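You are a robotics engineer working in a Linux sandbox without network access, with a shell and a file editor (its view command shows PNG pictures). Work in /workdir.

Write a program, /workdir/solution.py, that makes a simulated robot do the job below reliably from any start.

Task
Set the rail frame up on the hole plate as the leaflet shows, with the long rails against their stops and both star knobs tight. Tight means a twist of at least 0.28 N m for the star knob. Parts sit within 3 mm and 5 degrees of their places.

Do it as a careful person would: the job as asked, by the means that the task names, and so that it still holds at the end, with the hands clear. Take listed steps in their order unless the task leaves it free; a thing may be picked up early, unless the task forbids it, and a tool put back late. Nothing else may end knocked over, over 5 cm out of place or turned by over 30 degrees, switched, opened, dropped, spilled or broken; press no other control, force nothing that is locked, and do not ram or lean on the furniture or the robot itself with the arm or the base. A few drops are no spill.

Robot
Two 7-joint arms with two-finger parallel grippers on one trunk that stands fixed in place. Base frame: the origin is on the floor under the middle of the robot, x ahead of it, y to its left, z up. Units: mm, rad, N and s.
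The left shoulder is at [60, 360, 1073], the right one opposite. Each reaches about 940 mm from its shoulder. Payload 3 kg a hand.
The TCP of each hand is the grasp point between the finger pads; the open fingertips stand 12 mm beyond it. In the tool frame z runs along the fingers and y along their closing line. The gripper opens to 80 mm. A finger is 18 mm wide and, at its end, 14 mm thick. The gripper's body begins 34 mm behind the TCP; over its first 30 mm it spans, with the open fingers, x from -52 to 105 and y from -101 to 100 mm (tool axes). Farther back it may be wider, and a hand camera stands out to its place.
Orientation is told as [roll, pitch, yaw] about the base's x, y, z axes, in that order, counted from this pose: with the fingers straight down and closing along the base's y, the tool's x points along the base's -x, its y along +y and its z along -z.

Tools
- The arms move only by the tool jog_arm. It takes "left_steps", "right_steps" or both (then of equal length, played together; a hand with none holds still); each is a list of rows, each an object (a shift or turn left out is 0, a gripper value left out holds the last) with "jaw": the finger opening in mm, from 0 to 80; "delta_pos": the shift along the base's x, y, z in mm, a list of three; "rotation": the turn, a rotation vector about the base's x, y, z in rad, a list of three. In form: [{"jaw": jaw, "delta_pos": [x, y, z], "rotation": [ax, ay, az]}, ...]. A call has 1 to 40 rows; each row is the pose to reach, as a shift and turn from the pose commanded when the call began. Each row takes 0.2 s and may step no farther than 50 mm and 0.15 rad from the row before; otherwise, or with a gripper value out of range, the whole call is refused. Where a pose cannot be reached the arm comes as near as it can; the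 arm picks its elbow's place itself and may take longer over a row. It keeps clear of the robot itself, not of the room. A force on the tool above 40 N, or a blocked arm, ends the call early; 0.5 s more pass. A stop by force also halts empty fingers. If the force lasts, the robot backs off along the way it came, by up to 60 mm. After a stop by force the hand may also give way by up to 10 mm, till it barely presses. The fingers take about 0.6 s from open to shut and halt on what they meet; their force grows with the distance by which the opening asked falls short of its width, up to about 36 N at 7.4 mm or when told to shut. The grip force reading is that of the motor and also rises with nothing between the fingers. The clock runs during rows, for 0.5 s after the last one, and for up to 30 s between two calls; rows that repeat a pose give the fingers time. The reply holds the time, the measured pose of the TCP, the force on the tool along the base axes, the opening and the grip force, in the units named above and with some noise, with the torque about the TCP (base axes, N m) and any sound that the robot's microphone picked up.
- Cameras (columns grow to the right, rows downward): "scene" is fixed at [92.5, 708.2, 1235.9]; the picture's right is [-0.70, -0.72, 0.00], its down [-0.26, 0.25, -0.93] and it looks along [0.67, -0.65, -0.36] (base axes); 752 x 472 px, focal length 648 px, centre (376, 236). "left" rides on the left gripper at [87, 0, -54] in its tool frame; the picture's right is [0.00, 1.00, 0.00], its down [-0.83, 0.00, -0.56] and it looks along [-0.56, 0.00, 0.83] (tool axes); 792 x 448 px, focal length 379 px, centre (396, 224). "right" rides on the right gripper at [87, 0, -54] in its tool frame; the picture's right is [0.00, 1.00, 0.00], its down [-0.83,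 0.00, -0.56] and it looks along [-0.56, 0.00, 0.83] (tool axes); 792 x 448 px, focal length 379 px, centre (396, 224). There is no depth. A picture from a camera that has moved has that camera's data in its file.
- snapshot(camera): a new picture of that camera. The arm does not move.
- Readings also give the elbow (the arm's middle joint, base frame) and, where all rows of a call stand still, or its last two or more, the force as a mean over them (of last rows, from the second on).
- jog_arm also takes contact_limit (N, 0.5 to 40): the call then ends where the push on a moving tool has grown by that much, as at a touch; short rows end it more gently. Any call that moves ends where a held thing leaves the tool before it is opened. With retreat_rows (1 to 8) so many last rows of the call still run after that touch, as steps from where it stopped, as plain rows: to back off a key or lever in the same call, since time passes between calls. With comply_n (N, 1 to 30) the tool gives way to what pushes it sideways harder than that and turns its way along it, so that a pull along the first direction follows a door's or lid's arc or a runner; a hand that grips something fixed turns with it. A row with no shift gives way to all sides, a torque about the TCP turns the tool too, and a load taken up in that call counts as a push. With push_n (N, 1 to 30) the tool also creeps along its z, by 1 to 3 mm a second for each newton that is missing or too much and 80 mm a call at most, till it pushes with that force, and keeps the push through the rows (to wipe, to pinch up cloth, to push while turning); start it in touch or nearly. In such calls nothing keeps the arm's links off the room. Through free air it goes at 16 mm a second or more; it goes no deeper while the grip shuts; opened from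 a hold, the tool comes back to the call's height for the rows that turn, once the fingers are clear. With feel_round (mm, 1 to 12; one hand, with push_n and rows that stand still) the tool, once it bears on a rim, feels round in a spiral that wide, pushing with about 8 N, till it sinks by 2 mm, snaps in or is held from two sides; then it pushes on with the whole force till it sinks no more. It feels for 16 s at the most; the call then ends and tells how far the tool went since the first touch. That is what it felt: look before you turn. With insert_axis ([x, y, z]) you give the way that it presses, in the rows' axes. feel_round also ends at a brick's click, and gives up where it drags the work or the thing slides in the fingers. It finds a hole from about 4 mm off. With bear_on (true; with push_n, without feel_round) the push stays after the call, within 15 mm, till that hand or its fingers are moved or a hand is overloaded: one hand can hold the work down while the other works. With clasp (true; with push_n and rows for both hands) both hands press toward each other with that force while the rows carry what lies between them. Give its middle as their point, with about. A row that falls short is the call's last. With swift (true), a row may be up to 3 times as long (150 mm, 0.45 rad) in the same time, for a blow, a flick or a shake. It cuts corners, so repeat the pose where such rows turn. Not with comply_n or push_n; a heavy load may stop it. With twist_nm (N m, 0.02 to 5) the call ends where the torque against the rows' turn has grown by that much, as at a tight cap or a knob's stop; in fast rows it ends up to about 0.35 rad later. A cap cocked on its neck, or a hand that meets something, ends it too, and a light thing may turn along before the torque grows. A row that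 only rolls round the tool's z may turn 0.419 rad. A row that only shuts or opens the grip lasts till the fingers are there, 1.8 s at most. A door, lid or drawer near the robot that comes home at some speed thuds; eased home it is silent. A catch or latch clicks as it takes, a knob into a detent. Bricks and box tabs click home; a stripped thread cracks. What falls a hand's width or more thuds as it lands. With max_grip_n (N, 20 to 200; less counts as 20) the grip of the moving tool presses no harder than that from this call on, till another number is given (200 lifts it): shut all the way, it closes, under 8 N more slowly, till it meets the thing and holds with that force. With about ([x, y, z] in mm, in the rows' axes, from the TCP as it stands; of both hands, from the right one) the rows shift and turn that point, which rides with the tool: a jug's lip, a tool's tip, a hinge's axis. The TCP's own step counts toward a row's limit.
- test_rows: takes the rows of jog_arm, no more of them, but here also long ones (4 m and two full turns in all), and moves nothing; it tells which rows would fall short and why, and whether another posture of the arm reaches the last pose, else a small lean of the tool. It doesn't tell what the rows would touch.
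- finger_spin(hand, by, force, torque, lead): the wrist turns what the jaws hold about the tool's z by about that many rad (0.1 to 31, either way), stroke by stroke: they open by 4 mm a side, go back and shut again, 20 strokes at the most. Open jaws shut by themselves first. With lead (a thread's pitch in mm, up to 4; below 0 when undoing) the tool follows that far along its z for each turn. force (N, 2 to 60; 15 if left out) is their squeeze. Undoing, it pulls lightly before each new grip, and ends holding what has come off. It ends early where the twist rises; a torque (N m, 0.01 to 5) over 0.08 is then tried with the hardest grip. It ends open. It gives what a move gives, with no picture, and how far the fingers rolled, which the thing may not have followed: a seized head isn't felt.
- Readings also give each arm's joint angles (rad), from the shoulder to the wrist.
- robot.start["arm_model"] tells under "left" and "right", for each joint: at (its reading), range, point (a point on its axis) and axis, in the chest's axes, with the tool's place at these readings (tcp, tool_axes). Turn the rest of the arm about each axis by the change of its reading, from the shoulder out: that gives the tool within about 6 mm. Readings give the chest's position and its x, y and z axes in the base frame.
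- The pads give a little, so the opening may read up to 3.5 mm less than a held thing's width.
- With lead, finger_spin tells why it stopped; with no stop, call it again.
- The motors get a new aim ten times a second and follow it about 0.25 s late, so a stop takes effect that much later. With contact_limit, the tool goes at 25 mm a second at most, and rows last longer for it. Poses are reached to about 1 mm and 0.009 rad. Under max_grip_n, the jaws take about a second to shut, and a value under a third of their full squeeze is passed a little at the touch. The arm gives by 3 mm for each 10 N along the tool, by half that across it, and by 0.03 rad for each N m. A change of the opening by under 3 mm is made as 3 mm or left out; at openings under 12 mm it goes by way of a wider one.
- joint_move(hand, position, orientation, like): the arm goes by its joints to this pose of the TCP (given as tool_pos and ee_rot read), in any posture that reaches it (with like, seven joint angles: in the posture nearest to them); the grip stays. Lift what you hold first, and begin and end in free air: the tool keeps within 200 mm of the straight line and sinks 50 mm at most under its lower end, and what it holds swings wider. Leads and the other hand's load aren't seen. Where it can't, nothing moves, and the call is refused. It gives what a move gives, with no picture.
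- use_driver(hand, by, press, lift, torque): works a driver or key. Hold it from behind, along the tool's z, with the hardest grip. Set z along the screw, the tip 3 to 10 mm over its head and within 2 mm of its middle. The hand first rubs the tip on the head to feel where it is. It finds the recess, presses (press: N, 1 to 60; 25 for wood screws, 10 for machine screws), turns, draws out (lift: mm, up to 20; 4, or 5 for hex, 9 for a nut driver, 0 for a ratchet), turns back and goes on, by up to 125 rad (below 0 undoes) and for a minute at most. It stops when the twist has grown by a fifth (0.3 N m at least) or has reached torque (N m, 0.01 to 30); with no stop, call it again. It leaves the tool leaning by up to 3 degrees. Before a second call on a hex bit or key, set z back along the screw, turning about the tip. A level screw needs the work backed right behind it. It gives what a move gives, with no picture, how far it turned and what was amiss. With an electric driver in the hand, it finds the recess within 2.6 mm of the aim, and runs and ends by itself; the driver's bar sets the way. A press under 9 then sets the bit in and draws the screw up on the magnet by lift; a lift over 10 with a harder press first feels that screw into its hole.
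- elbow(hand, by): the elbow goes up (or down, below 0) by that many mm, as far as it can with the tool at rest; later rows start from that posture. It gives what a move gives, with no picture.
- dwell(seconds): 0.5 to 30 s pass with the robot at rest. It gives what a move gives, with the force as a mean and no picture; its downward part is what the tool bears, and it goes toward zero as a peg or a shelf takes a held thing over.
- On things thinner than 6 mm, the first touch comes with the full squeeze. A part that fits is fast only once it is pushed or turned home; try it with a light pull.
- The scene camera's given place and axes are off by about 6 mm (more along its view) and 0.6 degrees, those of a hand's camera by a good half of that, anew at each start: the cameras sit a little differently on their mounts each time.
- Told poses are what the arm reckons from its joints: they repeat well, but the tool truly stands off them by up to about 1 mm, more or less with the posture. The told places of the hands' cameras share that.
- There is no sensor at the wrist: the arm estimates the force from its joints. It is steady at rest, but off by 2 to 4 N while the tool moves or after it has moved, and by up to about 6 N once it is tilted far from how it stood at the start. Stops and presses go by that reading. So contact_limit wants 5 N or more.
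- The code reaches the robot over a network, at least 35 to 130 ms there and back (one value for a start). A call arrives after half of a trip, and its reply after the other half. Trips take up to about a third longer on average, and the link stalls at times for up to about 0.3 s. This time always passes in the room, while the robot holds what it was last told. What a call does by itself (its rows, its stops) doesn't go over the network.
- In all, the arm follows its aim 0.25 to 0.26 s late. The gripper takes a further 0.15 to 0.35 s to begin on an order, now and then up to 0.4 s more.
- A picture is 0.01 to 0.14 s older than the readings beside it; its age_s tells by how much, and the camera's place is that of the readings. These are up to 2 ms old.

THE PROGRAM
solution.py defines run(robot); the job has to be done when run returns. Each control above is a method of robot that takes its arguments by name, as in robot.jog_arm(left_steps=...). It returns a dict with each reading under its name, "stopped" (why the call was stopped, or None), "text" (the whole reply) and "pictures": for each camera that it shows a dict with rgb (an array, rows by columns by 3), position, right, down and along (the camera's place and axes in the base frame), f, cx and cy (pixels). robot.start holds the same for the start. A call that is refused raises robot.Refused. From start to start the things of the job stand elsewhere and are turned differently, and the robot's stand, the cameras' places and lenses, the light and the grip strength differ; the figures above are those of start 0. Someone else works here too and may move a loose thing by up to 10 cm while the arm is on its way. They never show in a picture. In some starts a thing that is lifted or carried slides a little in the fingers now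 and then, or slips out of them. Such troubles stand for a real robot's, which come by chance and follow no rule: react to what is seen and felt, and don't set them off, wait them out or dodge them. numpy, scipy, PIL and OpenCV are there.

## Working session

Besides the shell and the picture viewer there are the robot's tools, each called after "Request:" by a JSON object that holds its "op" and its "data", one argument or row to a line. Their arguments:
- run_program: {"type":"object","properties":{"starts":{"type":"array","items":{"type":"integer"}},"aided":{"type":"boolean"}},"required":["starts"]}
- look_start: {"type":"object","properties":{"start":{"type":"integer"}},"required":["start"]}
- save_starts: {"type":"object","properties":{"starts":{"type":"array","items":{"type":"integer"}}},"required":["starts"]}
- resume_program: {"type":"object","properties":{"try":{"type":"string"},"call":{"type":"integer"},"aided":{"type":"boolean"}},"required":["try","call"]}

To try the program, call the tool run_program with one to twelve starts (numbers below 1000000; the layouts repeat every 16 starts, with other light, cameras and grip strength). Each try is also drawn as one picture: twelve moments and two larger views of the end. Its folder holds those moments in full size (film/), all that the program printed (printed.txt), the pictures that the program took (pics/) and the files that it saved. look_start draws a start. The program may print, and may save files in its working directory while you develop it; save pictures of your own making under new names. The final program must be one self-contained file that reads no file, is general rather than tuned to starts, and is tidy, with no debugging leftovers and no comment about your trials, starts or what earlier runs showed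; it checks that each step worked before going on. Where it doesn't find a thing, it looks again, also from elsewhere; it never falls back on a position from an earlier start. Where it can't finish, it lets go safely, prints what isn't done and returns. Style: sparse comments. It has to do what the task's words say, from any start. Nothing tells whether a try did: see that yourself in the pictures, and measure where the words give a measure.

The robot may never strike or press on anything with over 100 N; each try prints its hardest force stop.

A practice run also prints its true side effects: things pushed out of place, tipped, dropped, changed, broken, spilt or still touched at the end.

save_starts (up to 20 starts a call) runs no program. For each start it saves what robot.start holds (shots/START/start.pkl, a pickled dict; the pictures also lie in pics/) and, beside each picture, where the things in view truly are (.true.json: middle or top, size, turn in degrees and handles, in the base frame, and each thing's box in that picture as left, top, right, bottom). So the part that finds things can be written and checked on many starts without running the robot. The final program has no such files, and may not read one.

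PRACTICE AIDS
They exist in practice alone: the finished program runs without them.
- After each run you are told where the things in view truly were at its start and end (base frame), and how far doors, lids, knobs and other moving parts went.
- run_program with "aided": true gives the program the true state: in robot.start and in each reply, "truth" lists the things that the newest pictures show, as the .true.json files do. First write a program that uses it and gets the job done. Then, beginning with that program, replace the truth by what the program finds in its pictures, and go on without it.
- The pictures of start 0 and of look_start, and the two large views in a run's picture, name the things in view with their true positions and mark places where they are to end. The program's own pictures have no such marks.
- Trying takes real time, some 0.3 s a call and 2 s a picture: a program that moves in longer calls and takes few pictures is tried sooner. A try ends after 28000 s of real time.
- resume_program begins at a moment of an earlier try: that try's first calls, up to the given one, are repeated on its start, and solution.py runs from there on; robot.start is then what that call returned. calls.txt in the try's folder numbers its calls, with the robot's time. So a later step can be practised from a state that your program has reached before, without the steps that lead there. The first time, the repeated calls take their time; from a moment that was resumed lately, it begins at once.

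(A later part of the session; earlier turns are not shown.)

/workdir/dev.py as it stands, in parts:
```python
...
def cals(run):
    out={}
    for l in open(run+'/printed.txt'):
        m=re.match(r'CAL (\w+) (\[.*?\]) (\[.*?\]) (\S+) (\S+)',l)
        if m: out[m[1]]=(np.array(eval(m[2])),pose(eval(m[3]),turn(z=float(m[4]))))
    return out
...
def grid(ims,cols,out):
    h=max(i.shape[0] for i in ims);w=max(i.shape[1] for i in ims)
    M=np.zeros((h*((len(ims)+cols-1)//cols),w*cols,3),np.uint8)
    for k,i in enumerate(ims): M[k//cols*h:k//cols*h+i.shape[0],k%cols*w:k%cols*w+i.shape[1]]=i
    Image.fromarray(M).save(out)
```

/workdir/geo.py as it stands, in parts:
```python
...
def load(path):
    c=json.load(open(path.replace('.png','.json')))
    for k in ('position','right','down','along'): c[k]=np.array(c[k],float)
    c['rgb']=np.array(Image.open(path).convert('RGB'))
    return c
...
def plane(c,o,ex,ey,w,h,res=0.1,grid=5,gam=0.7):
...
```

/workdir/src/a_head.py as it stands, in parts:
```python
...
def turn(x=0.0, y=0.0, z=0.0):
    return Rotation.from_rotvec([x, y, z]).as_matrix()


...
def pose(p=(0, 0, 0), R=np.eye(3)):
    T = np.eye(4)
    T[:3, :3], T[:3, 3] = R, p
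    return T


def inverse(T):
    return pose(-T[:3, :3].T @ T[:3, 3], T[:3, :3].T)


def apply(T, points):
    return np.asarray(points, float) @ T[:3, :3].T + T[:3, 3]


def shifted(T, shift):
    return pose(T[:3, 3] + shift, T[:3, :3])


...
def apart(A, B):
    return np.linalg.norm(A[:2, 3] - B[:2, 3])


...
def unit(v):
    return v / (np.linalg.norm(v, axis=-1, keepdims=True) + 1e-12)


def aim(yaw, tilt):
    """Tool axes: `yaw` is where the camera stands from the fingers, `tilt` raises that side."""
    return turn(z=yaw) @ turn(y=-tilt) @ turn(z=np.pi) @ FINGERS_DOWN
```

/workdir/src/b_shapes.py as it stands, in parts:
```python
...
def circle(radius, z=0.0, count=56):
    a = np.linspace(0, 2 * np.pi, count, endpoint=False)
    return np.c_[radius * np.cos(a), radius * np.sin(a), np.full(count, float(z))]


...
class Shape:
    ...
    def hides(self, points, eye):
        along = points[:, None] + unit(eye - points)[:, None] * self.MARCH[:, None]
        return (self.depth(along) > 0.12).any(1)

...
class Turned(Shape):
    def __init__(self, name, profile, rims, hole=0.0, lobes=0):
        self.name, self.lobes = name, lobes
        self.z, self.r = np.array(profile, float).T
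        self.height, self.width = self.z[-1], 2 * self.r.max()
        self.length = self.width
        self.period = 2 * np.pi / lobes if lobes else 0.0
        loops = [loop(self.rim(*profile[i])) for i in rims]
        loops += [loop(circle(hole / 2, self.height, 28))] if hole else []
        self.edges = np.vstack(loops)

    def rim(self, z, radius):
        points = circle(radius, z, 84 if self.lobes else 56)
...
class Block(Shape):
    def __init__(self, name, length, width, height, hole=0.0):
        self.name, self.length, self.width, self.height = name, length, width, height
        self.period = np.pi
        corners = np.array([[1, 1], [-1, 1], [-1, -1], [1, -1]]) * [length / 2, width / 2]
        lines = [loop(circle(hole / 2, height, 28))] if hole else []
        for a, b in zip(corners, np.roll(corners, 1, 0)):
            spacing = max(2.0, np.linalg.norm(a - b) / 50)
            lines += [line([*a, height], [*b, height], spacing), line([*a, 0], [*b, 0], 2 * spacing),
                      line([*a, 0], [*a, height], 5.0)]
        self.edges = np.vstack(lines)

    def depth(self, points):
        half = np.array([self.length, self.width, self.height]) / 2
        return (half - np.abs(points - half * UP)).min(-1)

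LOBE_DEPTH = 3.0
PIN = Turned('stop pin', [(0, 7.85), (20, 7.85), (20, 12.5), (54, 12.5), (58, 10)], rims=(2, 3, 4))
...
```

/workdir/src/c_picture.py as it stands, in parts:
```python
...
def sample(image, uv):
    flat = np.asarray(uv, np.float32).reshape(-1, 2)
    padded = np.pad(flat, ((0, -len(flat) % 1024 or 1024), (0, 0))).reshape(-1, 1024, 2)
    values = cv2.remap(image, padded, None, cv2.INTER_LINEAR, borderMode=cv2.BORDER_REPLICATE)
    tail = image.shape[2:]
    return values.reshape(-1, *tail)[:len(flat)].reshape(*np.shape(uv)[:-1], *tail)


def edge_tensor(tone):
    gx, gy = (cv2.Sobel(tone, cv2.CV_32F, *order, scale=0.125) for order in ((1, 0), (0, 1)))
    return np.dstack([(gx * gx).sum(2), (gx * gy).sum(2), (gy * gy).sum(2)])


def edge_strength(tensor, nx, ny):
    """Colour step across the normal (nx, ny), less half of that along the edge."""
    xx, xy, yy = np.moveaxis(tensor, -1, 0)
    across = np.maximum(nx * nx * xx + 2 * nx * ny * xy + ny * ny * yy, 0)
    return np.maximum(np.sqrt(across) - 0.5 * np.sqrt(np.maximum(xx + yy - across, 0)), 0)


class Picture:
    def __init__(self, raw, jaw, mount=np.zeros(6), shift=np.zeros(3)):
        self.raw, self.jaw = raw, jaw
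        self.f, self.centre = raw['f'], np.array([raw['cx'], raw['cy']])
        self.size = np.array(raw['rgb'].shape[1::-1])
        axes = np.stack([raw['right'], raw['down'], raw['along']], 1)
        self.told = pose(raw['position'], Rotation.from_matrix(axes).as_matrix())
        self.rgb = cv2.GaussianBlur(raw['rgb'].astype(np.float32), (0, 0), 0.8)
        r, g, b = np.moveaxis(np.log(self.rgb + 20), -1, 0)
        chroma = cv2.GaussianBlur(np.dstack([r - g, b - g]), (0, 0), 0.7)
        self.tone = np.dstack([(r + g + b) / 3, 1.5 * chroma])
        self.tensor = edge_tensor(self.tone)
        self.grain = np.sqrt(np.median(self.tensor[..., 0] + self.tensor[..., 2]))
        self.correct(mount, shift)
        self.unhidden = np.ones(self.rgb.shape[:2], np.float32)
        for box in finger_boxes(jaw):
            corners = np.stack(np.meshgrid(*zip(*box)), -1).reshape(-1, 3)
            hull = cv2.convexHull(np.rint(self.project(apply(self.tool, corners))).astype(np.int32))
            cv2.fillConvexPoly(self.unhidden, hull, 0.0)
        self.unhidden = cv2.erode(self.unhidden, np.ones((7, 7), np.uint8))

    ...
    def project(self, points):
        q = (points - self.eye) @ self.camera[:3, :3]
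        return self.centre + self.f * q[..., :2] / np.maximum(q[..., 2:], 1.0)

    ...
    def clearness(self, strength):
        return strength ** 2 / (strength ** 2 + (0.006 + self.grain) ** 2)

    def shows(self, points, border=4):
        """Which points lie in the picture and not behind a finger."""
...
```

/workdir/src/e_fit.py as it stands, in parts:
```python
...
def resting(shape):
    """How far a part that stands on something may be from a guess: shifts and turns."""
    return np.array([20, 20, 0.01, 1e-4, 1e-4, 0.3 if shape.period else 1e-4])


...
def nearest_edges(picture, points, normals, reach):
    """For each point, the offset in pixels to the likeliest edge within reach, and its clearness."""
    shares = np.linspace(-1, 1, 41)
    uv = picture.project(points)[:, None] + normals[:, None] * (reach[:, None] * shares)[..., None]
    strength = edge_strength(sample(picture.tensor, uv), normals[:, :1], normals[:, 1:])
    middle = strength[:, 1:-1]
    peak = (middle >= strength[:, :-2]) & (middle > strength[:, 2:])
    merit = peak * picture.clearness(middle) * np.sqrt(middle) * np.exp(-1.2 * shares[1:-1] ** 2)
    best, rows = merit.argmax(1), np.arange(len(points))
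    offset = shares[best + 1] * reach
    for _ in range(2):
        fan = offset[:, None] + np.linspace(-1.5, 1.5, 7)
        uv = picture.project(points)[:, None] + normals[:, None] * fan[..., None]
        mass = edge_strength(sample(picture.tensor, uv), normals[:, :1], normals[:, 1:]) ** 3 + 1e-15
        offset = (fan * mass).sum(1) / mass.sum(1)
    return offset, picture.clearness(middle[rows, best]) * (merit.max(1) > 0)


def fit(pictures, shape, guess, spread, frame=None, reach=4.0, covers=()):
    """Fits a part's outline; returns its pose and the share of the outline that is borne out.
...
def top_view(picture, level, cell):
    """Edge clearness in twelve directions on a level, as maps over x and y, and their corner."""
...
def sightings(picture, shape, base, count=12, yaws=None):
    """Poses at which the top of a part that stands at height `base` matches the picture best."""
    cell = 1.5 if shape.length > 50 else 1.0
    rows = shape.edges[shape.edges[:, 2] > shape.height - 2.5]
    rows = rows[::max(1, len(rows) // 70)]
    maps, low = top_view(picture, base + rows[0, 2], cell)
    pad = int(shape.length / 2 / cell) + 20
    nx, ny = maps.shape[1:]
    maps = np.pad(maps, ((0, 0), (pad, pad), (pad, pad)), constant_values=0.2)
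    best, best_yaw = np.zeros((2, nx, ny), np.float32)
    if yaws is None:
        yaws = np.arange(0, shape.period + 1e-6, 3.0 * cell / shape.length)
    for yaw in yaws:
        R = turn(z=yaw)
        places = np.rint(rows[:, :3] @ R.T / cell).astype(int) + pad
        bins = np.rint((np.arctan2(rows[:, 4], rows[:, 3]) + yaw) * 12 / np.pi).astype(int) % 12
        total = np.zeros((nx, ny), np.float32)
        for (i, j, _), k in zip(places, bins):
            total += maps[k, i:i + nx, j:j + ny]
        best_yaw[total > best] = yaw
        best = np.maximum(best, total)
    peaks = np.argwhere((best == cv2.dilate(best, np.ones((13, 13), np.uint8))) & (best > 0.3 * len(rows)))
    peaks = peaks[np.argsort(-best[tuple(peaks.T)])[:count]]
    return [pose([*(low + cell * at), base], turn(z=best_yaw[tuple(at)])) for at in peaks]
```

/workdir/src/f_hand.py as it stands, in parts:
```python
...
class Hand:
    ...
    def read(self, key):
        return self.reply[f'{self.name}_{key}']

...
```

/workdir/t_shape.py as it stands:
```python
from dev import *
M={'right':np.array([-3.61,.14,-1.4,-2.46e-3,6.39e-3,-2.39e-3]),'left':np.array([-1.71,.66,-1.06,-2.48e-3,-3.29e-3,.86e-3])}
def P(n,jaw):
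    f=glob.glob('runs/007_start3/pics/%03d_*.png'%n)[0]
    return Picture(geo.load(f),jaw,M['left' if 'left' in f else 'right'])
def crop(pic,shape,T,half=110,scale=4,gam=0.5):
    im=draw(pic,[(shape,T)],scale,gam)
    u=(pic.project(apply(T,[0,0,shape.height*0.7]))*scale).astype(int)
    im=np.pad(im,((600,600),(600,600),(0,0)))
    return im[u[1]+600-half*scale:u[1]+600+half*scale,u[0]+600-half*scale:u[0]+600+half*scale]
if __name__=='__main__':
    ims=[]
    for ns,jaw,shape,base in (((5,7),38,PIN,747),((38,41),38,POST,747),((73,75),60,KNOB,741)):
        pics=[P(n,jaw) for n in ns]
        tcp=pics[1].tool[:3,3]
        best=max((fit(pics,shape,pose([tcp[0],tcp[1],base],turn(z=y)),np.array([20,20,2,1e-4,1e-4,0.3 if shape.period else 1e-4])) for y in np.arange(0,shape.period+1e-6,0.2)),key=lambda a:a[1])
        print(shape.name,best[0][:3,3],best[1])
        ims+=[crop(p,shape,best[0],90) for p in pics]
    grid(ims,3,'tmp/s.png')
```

View /workdir/tmp/s.png

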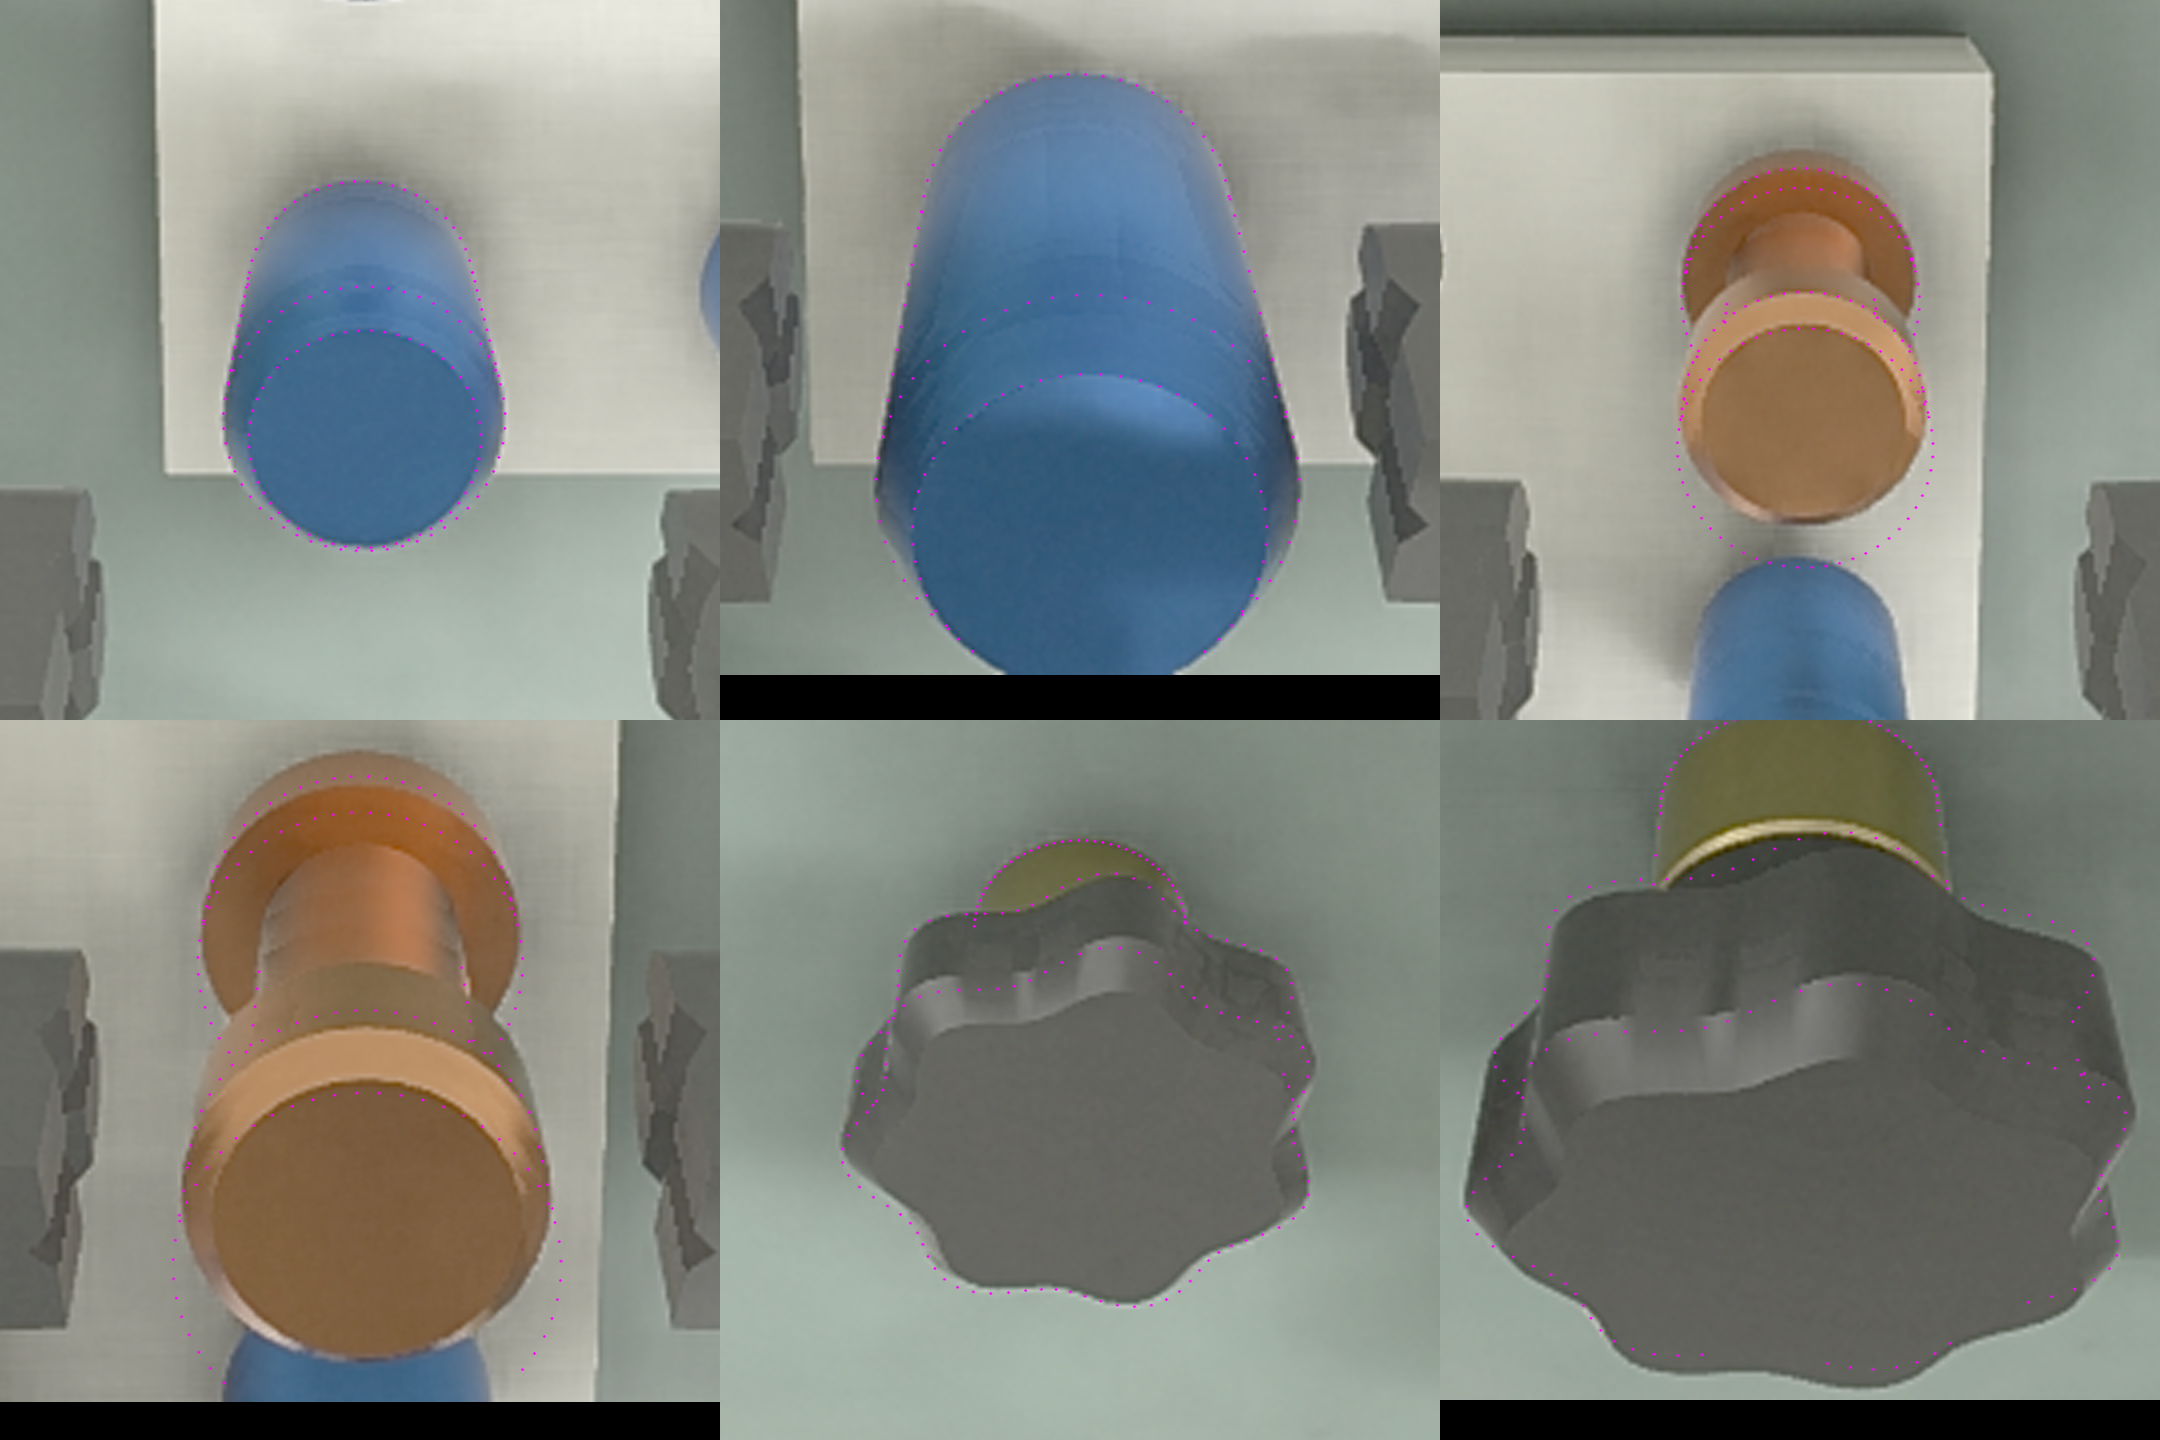

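```bash
cd /workdir && cat > t_shape2.py <<'EOF'
from t_shape import *
import dev
from scipy.optimize import minimize
def rimfit(obs,r,z,lobes=0,depth=3,yaw=0):
    pass
def opt(obs,make,x0,extra=None):
    # obs: list of (pics, T); joint least squares over shape params and xy, yaw
    x=np.array(x0,float);Ts=[T for _,T in obs]
    for it,span in enumerate((2,1.5,1.2,1,0.8,0.8,0.7,0.7)):
        sh=make(x);A=[];b=[];w=[]
        for k,(pics,_) in enumerate(obs):
            T=Ts[k]
            for pic in pics:
                eye=apply(inverse(T),pic.eye)
                def allp(s): return np.vstack([s.edges])
                rows=allp(sh);P0=apply(T,rows[:,:3]);keep=pic.shows(P0)&~sh.hides(rows[:,:3],eye)
                if keep.sum()<5: continue
                P0=P0[keep];al=rows[keep,3:]@T[:3,:3].T
                n=unit(pic.project(P0+al)-pic.project(P0))@[[0,1],[-1,0]]
                sc=pic.f/((P0-pic.eye)@pic.camera[:3,2])
                off,cl=nearest_edges(pic,P0,n,np.maximum(span*sc,2.5))
                J=np.zeros((len(P0),len(x)+3*len(obs)))
                d=lambda P1:((pic.project(P1)-pic.project(P0))*n).sum(1)/0.01
                for j in range(len(x)):
                    y=x.copy();y[j]+=0.01;J[:,j]=d(apply(T,allp(make(y))[keep,:3]))
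                J[:,len(x)+3*k]=d(P0+[.01,0,0]);J[:,len(x)+3*k+1]=d(P0+[0,.01,0])
                if sh.period: J[:,len(x)+3*k+2]=d(apply(T@pose(R=turn(z=0.0005)),rows[keep,:3]))
                A.append(J);b.append(off);w.append(cl)
        A,b,w=map(np.concatenate,(A,b,w));s=np.zeros(A.shape[1])
        for soft in (3,1.5,1,0.7,0.7):
            W=w/(1+((b-A@s)/soft)**2)**2
            s=np.linalg.solve(A.T@(A*W[:,None])+0.3*np.eye(len(s)),A.T@(W*b))
        x=x+s[:len(x)]
        for k in range(len(obs)):
            e=s[len(x)+3*k:len(x)+3*k+3];Ts[k]=shifted(Ts[k],[e[0],e[1],0])@pose(R=turn(z=e[2]*0.05))
    print(x,np.median(np.abs(b-A@s)));return make(x),Ts
ims=[]
pics=[P(5,38),P(7,38)]
mk=lambda x:Turned('stop pin', [(0, 7.85), (20, 7.85), (20, x[0]), (x[1], x[0]), (x[2], x[3])], rims=(2, 3, 4))
sh=mk([12.5,52,58,10])
S=[T for T,s in sorted([fit(pics,sh,T,resting(sh)) for T in sightings(pics[0],sh,746.9)],key=lambda a:-a[1])[:4]]
print([T[:2,3] for T in S])
sh,Ts=opt([(pics,T) for T in S],mk,[12.5,52,58,10]);ims+=[crop(pics[1],sh,Ts[k],90) for k in range(3)]
pics=[P(38,38),P(41,38)]
mk=lambda x:Turned('post', [(0, 7.85), (20, 7.85), (20, x[0]), (x[1], x[0]), (x[1], 8), (x[2], 8), (x[2], x[3]), (x[4],x[3]),(x[5], x[6])],rims=(2, 3, 6, 7,8))
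x0=[13,28,54,11,62,64,9];sh=mk(x0);T=max((fit(pics,sh,pose([872+d,262,746.9]),resting(sh)) for d in (-4,-2,0,2,4)),key=lambda a:a[1])[0]
sh,Ts=opt([(pics,T)],mk,x0);ims+=[crop(p,sh,Ts[0],90) for p in pics]
pics=[P(73,60),P(75,60)]
def mk(x):
    dev.LOBE_DEPTH=x[0]
    return Turned('knob',[(0, x[1]), (20, x[1]), (20, 19), (x[2], x[3]), (x[4], x[3]), (x[5], x[6])], rims=(0, 3, 4,5), lobes=7)
x0=[3,11,22.5,21,32.5,35,18.5];sh=mk(x0)
T=max((fit(pics,sh,pose([705+d,393,740.9],turn(z=y)),resting(sh)) for d in (-3,0,3) for y in (0,.3,.6)),key=lambda a:a[1])[0]
sh,Ts=opt([(pics,T)],mk,x0);ims+=[crop(p,sh,Ts[0],90) for p in pics]
grid([cv2.resize(i,None,fx=.7,fy=.7,interpolation=cv2.INTER_AREA) for i in ims],4,'tmp/s.png')
EOF
python t_shape2.py
```

```text
[array([763.69, 283.07]), array([824.97, 249.62]), array([777.31, 236.18]), array([730.16, 222.24])]
[12.23 52.42 57.    9.92] 0.272349772069226
[12.7  27.5  53.16 10.82 60.9  63.15  8.84] 0.249112969978143
[ 2.66 11.7  20.93 20.83 29.78 32.85 18.  ] 0.3660399788662731
```

View /workdir/tmp/s.png

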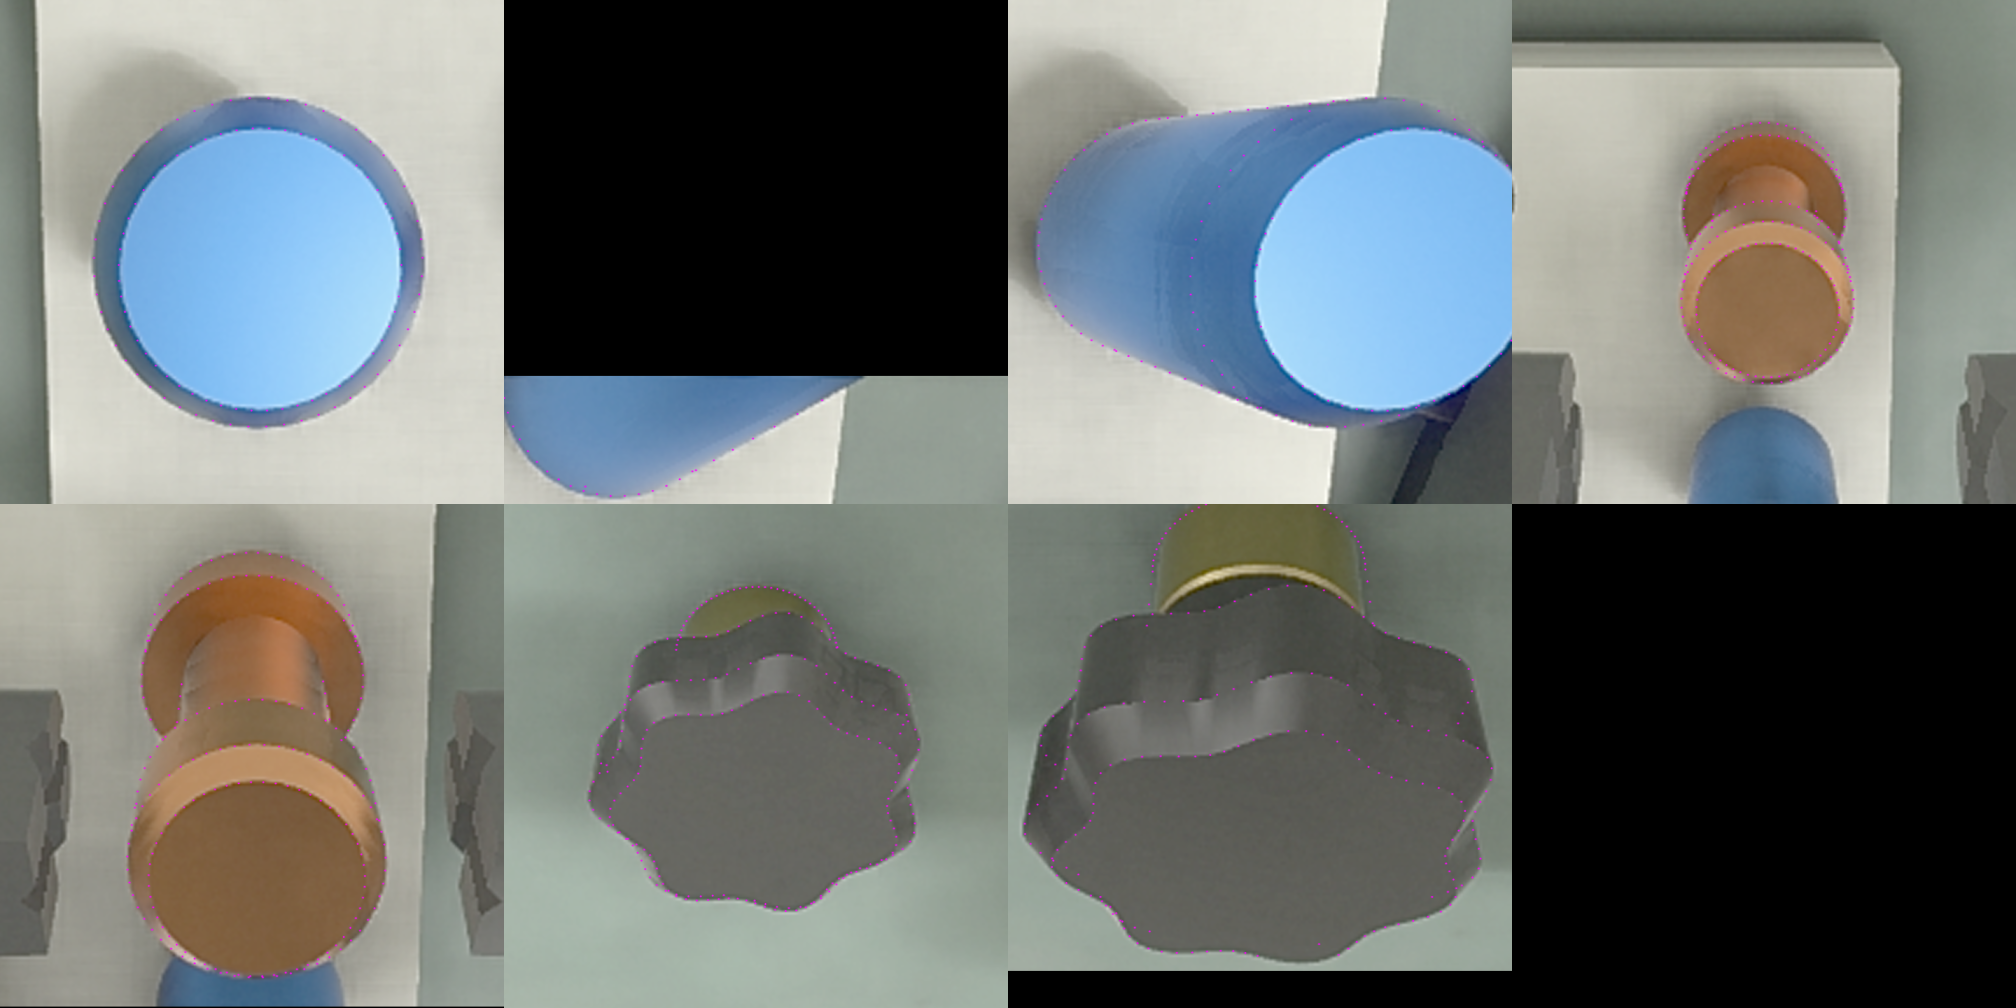

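```bash
cd /workdir && python - <<'EOF'
s=open('/workdir/src/b_shapes.py').read()
i=s.index('LOBE_DEPTH = 3.0')
s=s[:i]+'''LOBE_DEPTH = 2.8
PIN = Turned('stop pin', [(0, 7.85), (20, 7.85), (20, 12.5), (53, 12.5), (58, 10)], rims=(2, 3, 4))
POST = Turned('earth post', [(0, 7.85), (20, 7.85), (20, 13), (28, 13), (28, 8), (54, 8), (54, 11), (62, 11), (64, 9)],
              rims=(2, 3, 6, 7, 8))
WASHER = Turned('washer', [(0, 15), (8, 15)], rims=(0, 1), hole=11.0)
KNOB = Turned('star knob', [(0, 11), (20, 11), (20, 18), (23, 21), (32, 21), (35, 18)], rims=(0, 3, 4, 5), lobes=7)
STUD = Turned('stud', [(0, 5), (62.5, 5), (63.5, 4)], rims=(1, 2))
SHORT_RAIL = Block('short rail', 93, 40, 30, hole=11)
LONG_RAIL = Block('long rail', 324, 40, 30)
BAR = Block('clamp bar', 160, 25, 12, hole=11)


'''
s=s.replace("""        self.edges = np.vstack(loops)
""","""        self.edges = np.vstack(loops)
        self.face = np.vstack([circle(share * self.r[-1], self.height, 12) for share in (0.6, 0.75)])
""")
s=s.replace("""        self.edges = np.vstack(lines)
""","""        self.edges = np.vstack(lines)
        self.face = np.array([[x * length, y * width, height] for x in np.linspace(-0.45, 0.45, 40)
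                              for y in (-0.3, 0, 0.3) if abs(x) * length > hole])
""")
open('/workdir/src/b_shapes.py','w').write(s)
s=open('/workdir/src/c_picture.py').read()
s=s.replace("""        self.tensor = edge_tensor(self.tone)
""","""        self.tensor, self.linear = edge_tensor(self.tone), edge_tensor(self.rgb)
""")
open('/workdir/src/c_picture.py','w').write(s)
s=open('/workdir/src/e_fit.py').read()
s=s.replace("mass = edge_strength(sample(picture.tensor, uv), normals[:, :1], normals[:, 1:]) ** 3 + 1e-15","mass = edge_strength(sample(picture.linear, uv), normals[:, :1], normals[:, 1:]) ** 3 + 1e-9")
s=s.replace("""    rows = shape.edges[shape.edges[:, 2] > shape.height - 2.5]
    rows = rows[::max(1, len(rows) // 70)]
    maps, low = top_view(picture, base + rows[0, 2], cell)
""","""    rows = shape.edges[shape.edges[:, 2] > shape.height - 5.5]
    rows = rows[::max(1, len(rows) // 60)]
    maps, low = top_view(picture, base + rows[:, 2].mean(), cell)
""")
open('/workdir/src/e_fit.py','w').write(s)
EOF
python -c "
import json;t=json.load(open('/workdir/shots/3/pics/000_scene.true.json'));print(str(t)[:600])"; ls shots/3 shots/3/pics
cat > t_det2.py <<'EOF'
from dev import *
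import pickle
NAME={'stop pin':'stop pin','earth post':'earth post','star knob':'star knob','long rail':'long frame rail','short rail':'short frame rail','clamp bar':'clamp bar','washer':'thrust washer'}
def truth(start):
    out=[]
    for f in glob.glob(f'shots/{start%16}/pics/*.true.json'):
        t=json.load(open(f));out+= t if isinstance(t,list) else t['things']
    return out
if __name__=='__main__':
  rows=[]
  for st in (100,101,102,104,107,109,111,114):
    run=f'runs/008_start{st}';c=cals(run);tr=truth(st)
    for h,kinds in (('left',[(PIN,-20),(POST,-20),(KNOB,-26),(LONG_RAIL,-26)]),('right',[(SHORT_RAIL,-26),(BAR,-16),(WASHER,-16),(LONG_RAIL,-26)])):
        for f in sorted(glob.glob(run+f'/pics/*{h}.png'))[-2:]:
            pic=Picture(geo.load(f),80,c[h][0])
            for shape,dz in kinds:
                seen=[]
                for T,s in sorted([fit([pic],shape,T,resting(shape)) for T in sightings(pic,shape,c[h][1][2,3]+dz)],key=lambda a:-a[1]):
                    if s<0.3 or any(apart(T,U)<10 for U in seen): continue
                    seen.append(T)
                    pts=apply(T,shape.face);vis=pic.shows(pts)
                    if vis.mean()<0.3: continue
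                    uv=pic.project(pts[vis]);tone=np.median(sample(pic.tone,uv),0);ten=sample(pic.tensor,uv)
                    busy=pic.clearness(0.5*np.sqrt(ten[:,0]+ten[:,2])).mean()
                    d=min([np.hypot(*(np.array(t['centre'][:2])-T[:2,3])) for t in tr if t['name']==NAME[shape.name]]+[999])
                    rows.append((shape.name,st,f[-13:-4],d,s,vis.mean(),busy,tone[0]-np.median(pic.tone[...,0]),tone[1]/1.5,tone[2]/1.5,*T[:2,3]))
  pickle.dump(rows,open('tmp/det.pkl','wb'))
EOF
time python t_det2.py; python - <<'EOF'
import pickle,numpy as np
np.set_printoptions(precision=2,suppress=True,linewidth=160)
rows=pickle.load(open('/workdir/tmp/det.pkl','rb'))
for k in dict.fromkeys(r[0] for r in rows):
    A=np.array([r[3:] for r in rows if r[0]==k]);t=A[:,0]<5
    print(k,t.sum(),'d score vis busy lum r-g b-g');print('  true min',A[t,:7].min(0),'\n  true med',np.median(A[t,:7],0),'\n  true max',A[t,:7].max(0))
    F=[r for r in rows if r[0]==k and r[3]>=5];F.sort(key=lambda r:-r[4])
    for r in F[:5]: print('     F',r[1],r[2],np.array(r[3:]))
EOF
```

```text
{'time_s': 0.0, 'things': [{'name': 'stop pin', 'centre': [717.0, 270.0, 775.0], 'size': [25.0, 25.0, 58.0], 'yaw': -74.0, 'tilt': 0, 'foot_top_z': [746.0, 804.0], 'box': [376, 303, 391, 329]}, {'name': 'stop pin', 'centre': [731.0, 222.0, 775.0], 'size': [25.0, 25.0, 58.0], 'yaw': -74.0, 'tilt': 0, 'foot_top_z': [746.0, 804.0], 'box': [379, 294, 393, 318]}, {'name': 'stop pin', 'centre': [765.0, 283.0, 775.0], 'size': [25.0, 25.0, 58.0], 'yaw': -74.0, 'tilt': 0, 'foot_top_z': [746.0, 804.0], 'box': [347, 302, 362, 328]}, {'name': 'stop pin', 'centre': [779.0, 235.0, 775.0], 'size': [25.0, 25.
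shots/3:
pics
start.pkl

shots/3/pics:
000_left.json
000_left.png
000_left.true.json
000_right.json
000_right.png
000_right.true.json
000_scene.json
000_scene.png
000_scene.true.json
stop pin 77 d score vis busy lum r-g b-g
  true min [ 0.08  0.4   1.    0.03 -0.35 -0.64  0.  ] 
  true med [ 0.94  0.69  1.    0.18  0.17 -0.56  0.44] 
  true max [ 2.38  0.83  1.    0.5   0.67 -0.08  0.54]
     F 104 /041_left [ 50.58   0.56   1.     0.54   0.84   0.06  -0.17 809.57 258.73]
     F 114 /041_left [ 50.6    0.56   1.     0.51   0.45   0.12  -0.34 867.01 273.7 ]
     F 109 /041_left [ 49.72   0.55   1.     0.4    0.73  -0.02  -0.01 837.7  248.27]
     F 111 /041_left [ 51.02   0.53   1.     0.28   0.42   0.4   -0.45 880.24 235.66]
     F 101 /041_left [ 51.33   0.53   1.     0.41   0.38   0.33  -0.37 881.07 276.28]
earth post 8 d score vis busy lum r-g b-g
  true min [ 0.22  0.61  1.    0.04  0.24 -0.02 -0.45] 
  true med [ 0.87  0.71  1.    0.2   0.49  0.15 -0.32] 
  true max [ 2.13  0.81  1.    0.38  0.86  0.41 -0.  ]
     F 107 /044_left [149.85   0.62   1.     0.22   0.37  -0.37   0.14 695.38 258.11]
     F 109 /044_left [149.66   0.61   1.     0.31   0.51  -0.34   0.15 688.42 243.23]
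     F 104 /044_left [150.56   0.6    1.     0.31   0.4   -0.57   0.42 658.44 258.16]
     F 104 /044_left [ 98.9    0.56   1.     0.29   0.23  -0.57   0.45 710.1  258.01]
     F 102 /041_left [ 70.95   0.54   1.     0.36   0.45  -0.46   0.35 829.63 270.92]
star knob 12 d score vis busy lum r-g b-g
  true min [ 0.45  0.55  1.    0.08 -0.78 -0.02 -0.11] 
  true med [ 1.03  0.62  1.    0.14 -0.63  0.02 -0.06] 
  true max [ 1.8   0.73  1.    0.28 -0.19  0.05  0.02]
     F 109 /041_left [270.67   0.74   1.     0.08  -0.48   0.02  -0.05 907.84 350.72]
     F 104 /044_left [ 85.07   0.66   1.     0.1   -0.6    0.05  -0.09 778.63 438.3 ]
     F 102 /044_left [145.7    0.66   1.     0.13  -0.56   0.05  -0.05 754.4  400.74]
     F 107 /041_left [162.85   0.63   1.     0.1   -0.62   0.04  -0.06 863.19 400.85]
     F 101 /041_left [159.37   0.59   1.     0.16  -0.64   0.    -0.02 837.23 418.74]
long rail 16 d score vis busy lum r-g b-g
  true min [ 0.21  0.45  0.82  0.03  0.12 -0.05 -0.14] 
  true med [ 1.24  0.61  1.    0.06  0.55  0.01 -0.04] 
  true max [2.9  0.75 1.   0.11 0.92 0.05 0.  ]
     F 111 /041_left [541.99   0.68   0.42   0.27  -0.51   0.04  -0.14 865.15 591.23]
     F 109 /041_left [505.17   0.68   0.38   0.21  -0.52   0.05  -0.16 868.43 591.77]
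     F 107 /041_left [449.74   0.67   0.42   0.21  -0.52   0.07  -0.16 866.51 594.18]
     F 109 /041_left [514.8    0.67   0.32   0.18  -0.51   0.05  -0.16 885.85 591.77]
     F 111 /041_left [551.46   0.66   0.36   0.24  -0.48   0.04  -0.14 882.3  591.2 ]
short rail 24 d score vis busy lum r-g b-g
  true min [ 0.16  0.54  0.73  0.05 -0.   -0.05 -0.12] 
  true med [ 1.14  0.67  1.    0.1   0.47  0.01 -0.05] 
  true max [2.5  0.89 1.   0.14 0.66 0.05 0.01]
     F 100 020_right [ 137.85    0.63    0.5     0.74   -0.14   -0.03   -0.    965.39 -195.58]
     F 100 023_right [ 102.26    0.56    1.      0.13    0.24   -0.05   -0.01  611.12 -298.58]
     F 104 023_right [ 124.66    0.55    1.      0.22    0.36    0.02   -0.09  579.64 -315.13]
     F 101 023_right [  94.4     0.54    1.      0.08    0.01    0.02   -0.08  594.03 -254.09]
     F 102 023_right [ 162.96    0.53    1.      0.09   -0.03   -0.04   -0.1   632.59 -126.4 ]
clamp bar 20 d score vis busy lum r-g b-g
  true min [ 0.38  0.62  0.5   0.05  0.12  0.43 -0.58] 
  true med [ 1.53  0.8   1.    0.1   0.17  0.58 -0.46] 
  true max [ 4.93  0.93  1.    0.21  0.22  0.67 -0.37]
     F 109 020_right [ 236.68    0.72    0.33    0.49    0.48    0.05   -0.07  972.75 -231.82]
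     F 107 020_right [  38.22    0.61    1.      0.16    0.24    0.4    -0.37  799.9  -456.81]
     F 114 020_right [  38.06    0.61    1.      0.18    0.2     0.55   -0.5   826.97 -449.58]
     F 101 023_right [  50.22    0.6     0.96    0.23    0.18    0.58   -0.51  737.38 -444.43]
     F 101 023_right [  73.95    0.59    1.      0.22    0.21    0.4    -0.26  714.26 -439.06]
washer 31 d score vis busy lum r-g b-g
  true min [ 0.1   0.55  1.    0.02 -0.27 -0.05 -0.2 ] 
  true med [ 1.62  0.64  1.    0.11  0.28  0.02 -0.12] 
  true max [ 2.66  0.81  1.    0.27  0.83  0.06 -0.01]
     F 101 023_right [ 133.86    0.42    0.83    0.22    0.16    0.61   -0.57  798.38 -403.31]
     F 107 020_right [ 134.83    0.41    1.      0.16    0.28    0.38   -0.32  846.9  -410.74]
     F 102 020_right [ 156.08    0.41    1.      0.55   -0.79    0.04   -0.04  782.05 -235.6 ]
     F 111 020_right [ 134.25    0.41    1.      0.17    0.19    0.58   -0.44  852.28 -445.42]
     F 114 023_right [ 169.74    0.41    1.      0.54   -0.66    0.02   -0.1   776.92 -235.46]
real	0m34.607s
user	0m34.731s
sys	0m0.140s
```

```bash
cd /workdir && cat > t_hand.py <<'EOF'
from t_shape import *
ims=[]
for held,side in ((85,88),(85,93),(17,20),(120,124)):
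    pass
import re
print(open('runs/007_start3/calls.txt').read().count('\n'))
print(open('runs/007_start3/printed.txt').read()[:2500])
EOF
python t_hand.py; cat e2.py | head -70
```

```text
172
3.2 left [ 620  300 1000] err [0.3 0.  0.1] [-1. -4. -2.] F [-0.5, 2.3, -1.7] jaw 80.1 0.1 q4 2.269 
5.8 left [716.1 269.4 914.9] err [-0.2 -0.3  0.4] [-3.  3.  2.] F [-1.3, 0.5, -1.6] jaw 38.2 0.0 q4 2.033 
6.7 left [716.1 269.4 839.9] err [ 0.4 -0.5  1.1] [-2.  1.  2.] F [-0.9, 1.3, -0.7] jaw 38.2 0.0 q4 1.997 
9.2 left [716.1 269.4 794.9] err [ 0.2  0.4 -0.3] [-1.  4.  2.] F [-1.2, 0.1, 0.6] jaw 38.2 0.1 q4 1.955 
10.5 left [716.1 269.4 794.9] err [ 0.2  0.2 -0.1] [-1.  4.  2.] F [-1.3, -0.3, 1.1] jaw 24.7 25.3 q4 1.955 
11.7 left [716.1 269.4 824.9] err [-0.3  0.3  0. ] [-1.  4.  2.] F [-1.0, 0.3, -4.3] jaw 24.7 26.2 q4 1.986 
13.0 left [716.1 269.4 914.9] err [-0.9 -0.1  0.2] [-1.  2.  2.] F [0.8, 0.8, -4.7] jaw 24.7 26.3 q4 2.037 
15.2 left [620.   0. 940.] err [-0.3  0.4 -0.3] [1. 1. 3.] F [1.8, 1.1, -3.9] jaw 24.7 26.2 q4 1.927 
20.2 right [ 620.  -206.7  987.2] err [-0.5  0.6  0.3] [ 2. -0. -2.] F [1.3, 1.5, 1.2] jaw 80.1 0.0 q4 2.093 
21.2 right [ 620.  -146.7  957.2] err [ 0.5  0.4 -0.2] [ 2.  1. -0.] F [1.6, 2.0, 2.8] jaw 80.1 0.0 q4 2.079 
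22.5 right [ 620.  -246.7  957.2] err [ 0.3 -0.1  0. ] [ 2. -0. -2.] F [1.0, 3.0, 2.7] jaw 80.1 0.0 q4 2.086 
25.1 left [620.   0. 940.] err [-0.5  0.2 -0.1] [ 5. -1. -1.] F [-0.3, -1.2, -3.6] jaw 24.7 25.7 q4 2.044 
26.6 right [620.  -76.7 957.2] err [-0.3  0.3 -0.7] [ 1.  2. -0.] F [2.1, 1.0, 2.3] jaw 80.1 0.1 q4 2.037 
28.6 right [ 620.  -296.7  997.2] err [-0.8  0.8  0.1] [3. 1. 2.] F [2.7, 1.6, 3.1] jaw 80.1 0.0 q4 2.056 
31.2 left [620.   0. 940.] err [ 0.1  0.3 -0.1] [-5. -0. -4.] F [-1.0, 0.3, -2.0] jaw 24.7 25.7 q4 1.932 
33.4 left [716.1 269.4 914.9] err [-0.3 -0.2 -0.3] [-1.  3.  1.] F [-0.3, 1.3, -2.9] jaw 24.7 26.1 q4 2.035 
34.6 left [716.1 269.4 819.9] err [0.  0.  0.6] [1. 1. 2.] F [-1.0, 0.6, -2.0] jaw 24.7 25.9 q4 1.983 
36.2 left [716.1 269.4 793.9] err [-0.3  0.   1.1] [3. 2. 3.] F [-1.0, 0.2, 0.6] jaw 24.7 26.2 q4 1.958 
37.3 left [716.1 269.4 793.9] err [-0.2  0.1 -0.1] [3. 2. 3.] F [-0.1, -0.4, -1.5] jaw 37.7 0.0 q4 1.958 
38.5 left [716.1 269.4 913.9] err [-0.5  0.1  0.2] [3. 4. 3.] F [-0.1, 1.6, -1.7] jaw 37.7 0.1 q4 2.037 
40.1 left [874.1 262.4 923.9] err [-0.3  0.8 -0.7] [2. 6. 3.] F [-1.5, -0.4, -1.6] jaw 37.7 0.0 q4 1.264 
41.2 left [874.1 262.4 848.9] err [0.1 0.5 0.3] [2. 2. 4.] F [-1.7, 1.2, -2.6] jaw 37.7 0.0 q4 1.237 
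43.7 left [874.1 262.4 803.9] err [0.3 0.  0.1] [2. 2. 4.] F [0.7, 0.2, -0.5] jaw 37.7 0.0 q4 1.19 
45.0 left [874.1 262.4 803.9] err [0.2 0.2 0. ] [2. 2. 4.]
def things(robot,name): return [t for t in robot.start['truth'] if t['name']==name]
def run(robot):
    L=Arm(robot,'left');Rr=Arm(robot,'right')
    OFF={'left':np.array([-0.9,-0.6,0.9]),'right':np.array([-1.1,0.8,1.1])}
    def show(a,b,R,tcp,pre,w,extra=None):
        sg=1 if a.h=='left' else -1
        tcp=np.array(tcp)+OFF[a.h]
        a.go(tcp+[0,0,120],R,jaw=pre);a.go(tcp+[0,0,45]);a.snap()
        a.go(tcp,step=15,contact_limit=10);a.snap()
        a.go(a.p,jaw=0);a.snap()
        a.go(a.p+[0,0,30],step=10);a.snap()
        up=a.p+[0,0,90];a.go(up)
        S=np.array([620,0,940.]);a.go(S);robot.dwell(seconds=1);a.snap()
        Rb=ori(sg*np.pi/2,0.98)
        c=S+[0,-sg*240,-25]
        b.go(c-Rb@CAM+[0,-sg*60,30],Rb);b.go(c-Rb@CAM);b.snap()
        b.go(b.p+[0,-sg*100,0])
        a.go(S,Rz(-sg*1.2)@R);b.go(b.p+[0,sg*170,0]);b.snap();robot.snapshot(camera='scene')
        b.go(b.p+[0,-sg*220,40])
        a.go(S,R);a.go(up);a.go(tcp+[0,0,25]);a.go(tcp+[0,0,-1],step=10,contact_limit=8)
        a.go(a.p,jaw=pre);a.go(a.p+[0,0,120])
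    L.go([620,300,1000],ori(0,0.2)@Rz(1.6))
    p=things(robot,'stop pin')[0];yw=np.radians(p['yaw']+90)
    show(L,Rr,ori(yw,0.42,True),p['centre'][:2]+[794],38,25)
    p=things(robot,'earth post')[0]
    show(L,Rr,ori(yw,0.42,True),p['centre'][:2]+[803],38,25)
    p=things(robot,'star knob')[0]
    L.go([650,350,950],ori(0,0)@Rz(1.6))
    show(L,Rr,ori(0,0),p['centre'][:2]+[769],60,25)
    L.go([600,330,1000],R0)
    Rr.go([620,-300,1000],ori(0,0.2)@Rz(-1.6))
    p=things(robot,'thrust washer')[0]
    show(Rr,L,ori(0,0.3,True),p['centre'][:2]+[757],42,25)
    p=things(robot,'clamp bar')[0]
    show(Rr,L,ori(np.radians(p['yaw']),0.3,True),p['centre'][:2]+[764],40,25)
    p=things(robot,'short frame rail')[0]
    show(Rr,L,ori(np.radians(p['yaw']),0.3,True),p['centre'][:2]+[765],55,25)
```

```bash
cd /workdir && cat > t_hand.py <<'EOF'
from t_shape import *
ims=[]
S=np.array([620,0,940.])
def view(pic,T,ex,ey,o,w,h):
    c=dict(pic.raw,position=pic.eye,right=pic.camera[:3,0],down=pic.camera[:3,1],along=pic.camera[:3,2])
    return geo.plane(c,apply(T,o),T[:3,:3]@ex,T[:3,:3]@ey,w,h,0.25,10,0.8)
T=pose(S,aim(np.pi,0))
ims.append(view(P(88,80),T,[1,0,0],[0,0,-1],[0,0,-34],110,70))
T=pose(S,turn(z=-1.2)@aim(np.pi,0))
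ims.append(view(P(93,80),T,[0,1,0],[0,0,-1],[0,0,-34],110,70))
T=pose(S,aim(0.28,0.42))
ims.append(view(P(20,80),T,[1,0,0],[0,0,-1],[0,0,-34],110,70))
T=pose(S,turn(z=-1.2)@aim(0.28,0.42))
ims.append(view(P(25,80),T,[0,1,0],[0,0,-1],[0,0,-34],110,70))
grid(ims,2,'tmp/s.png')
EOF
python t_hand.py
```

```text
(no output)
```

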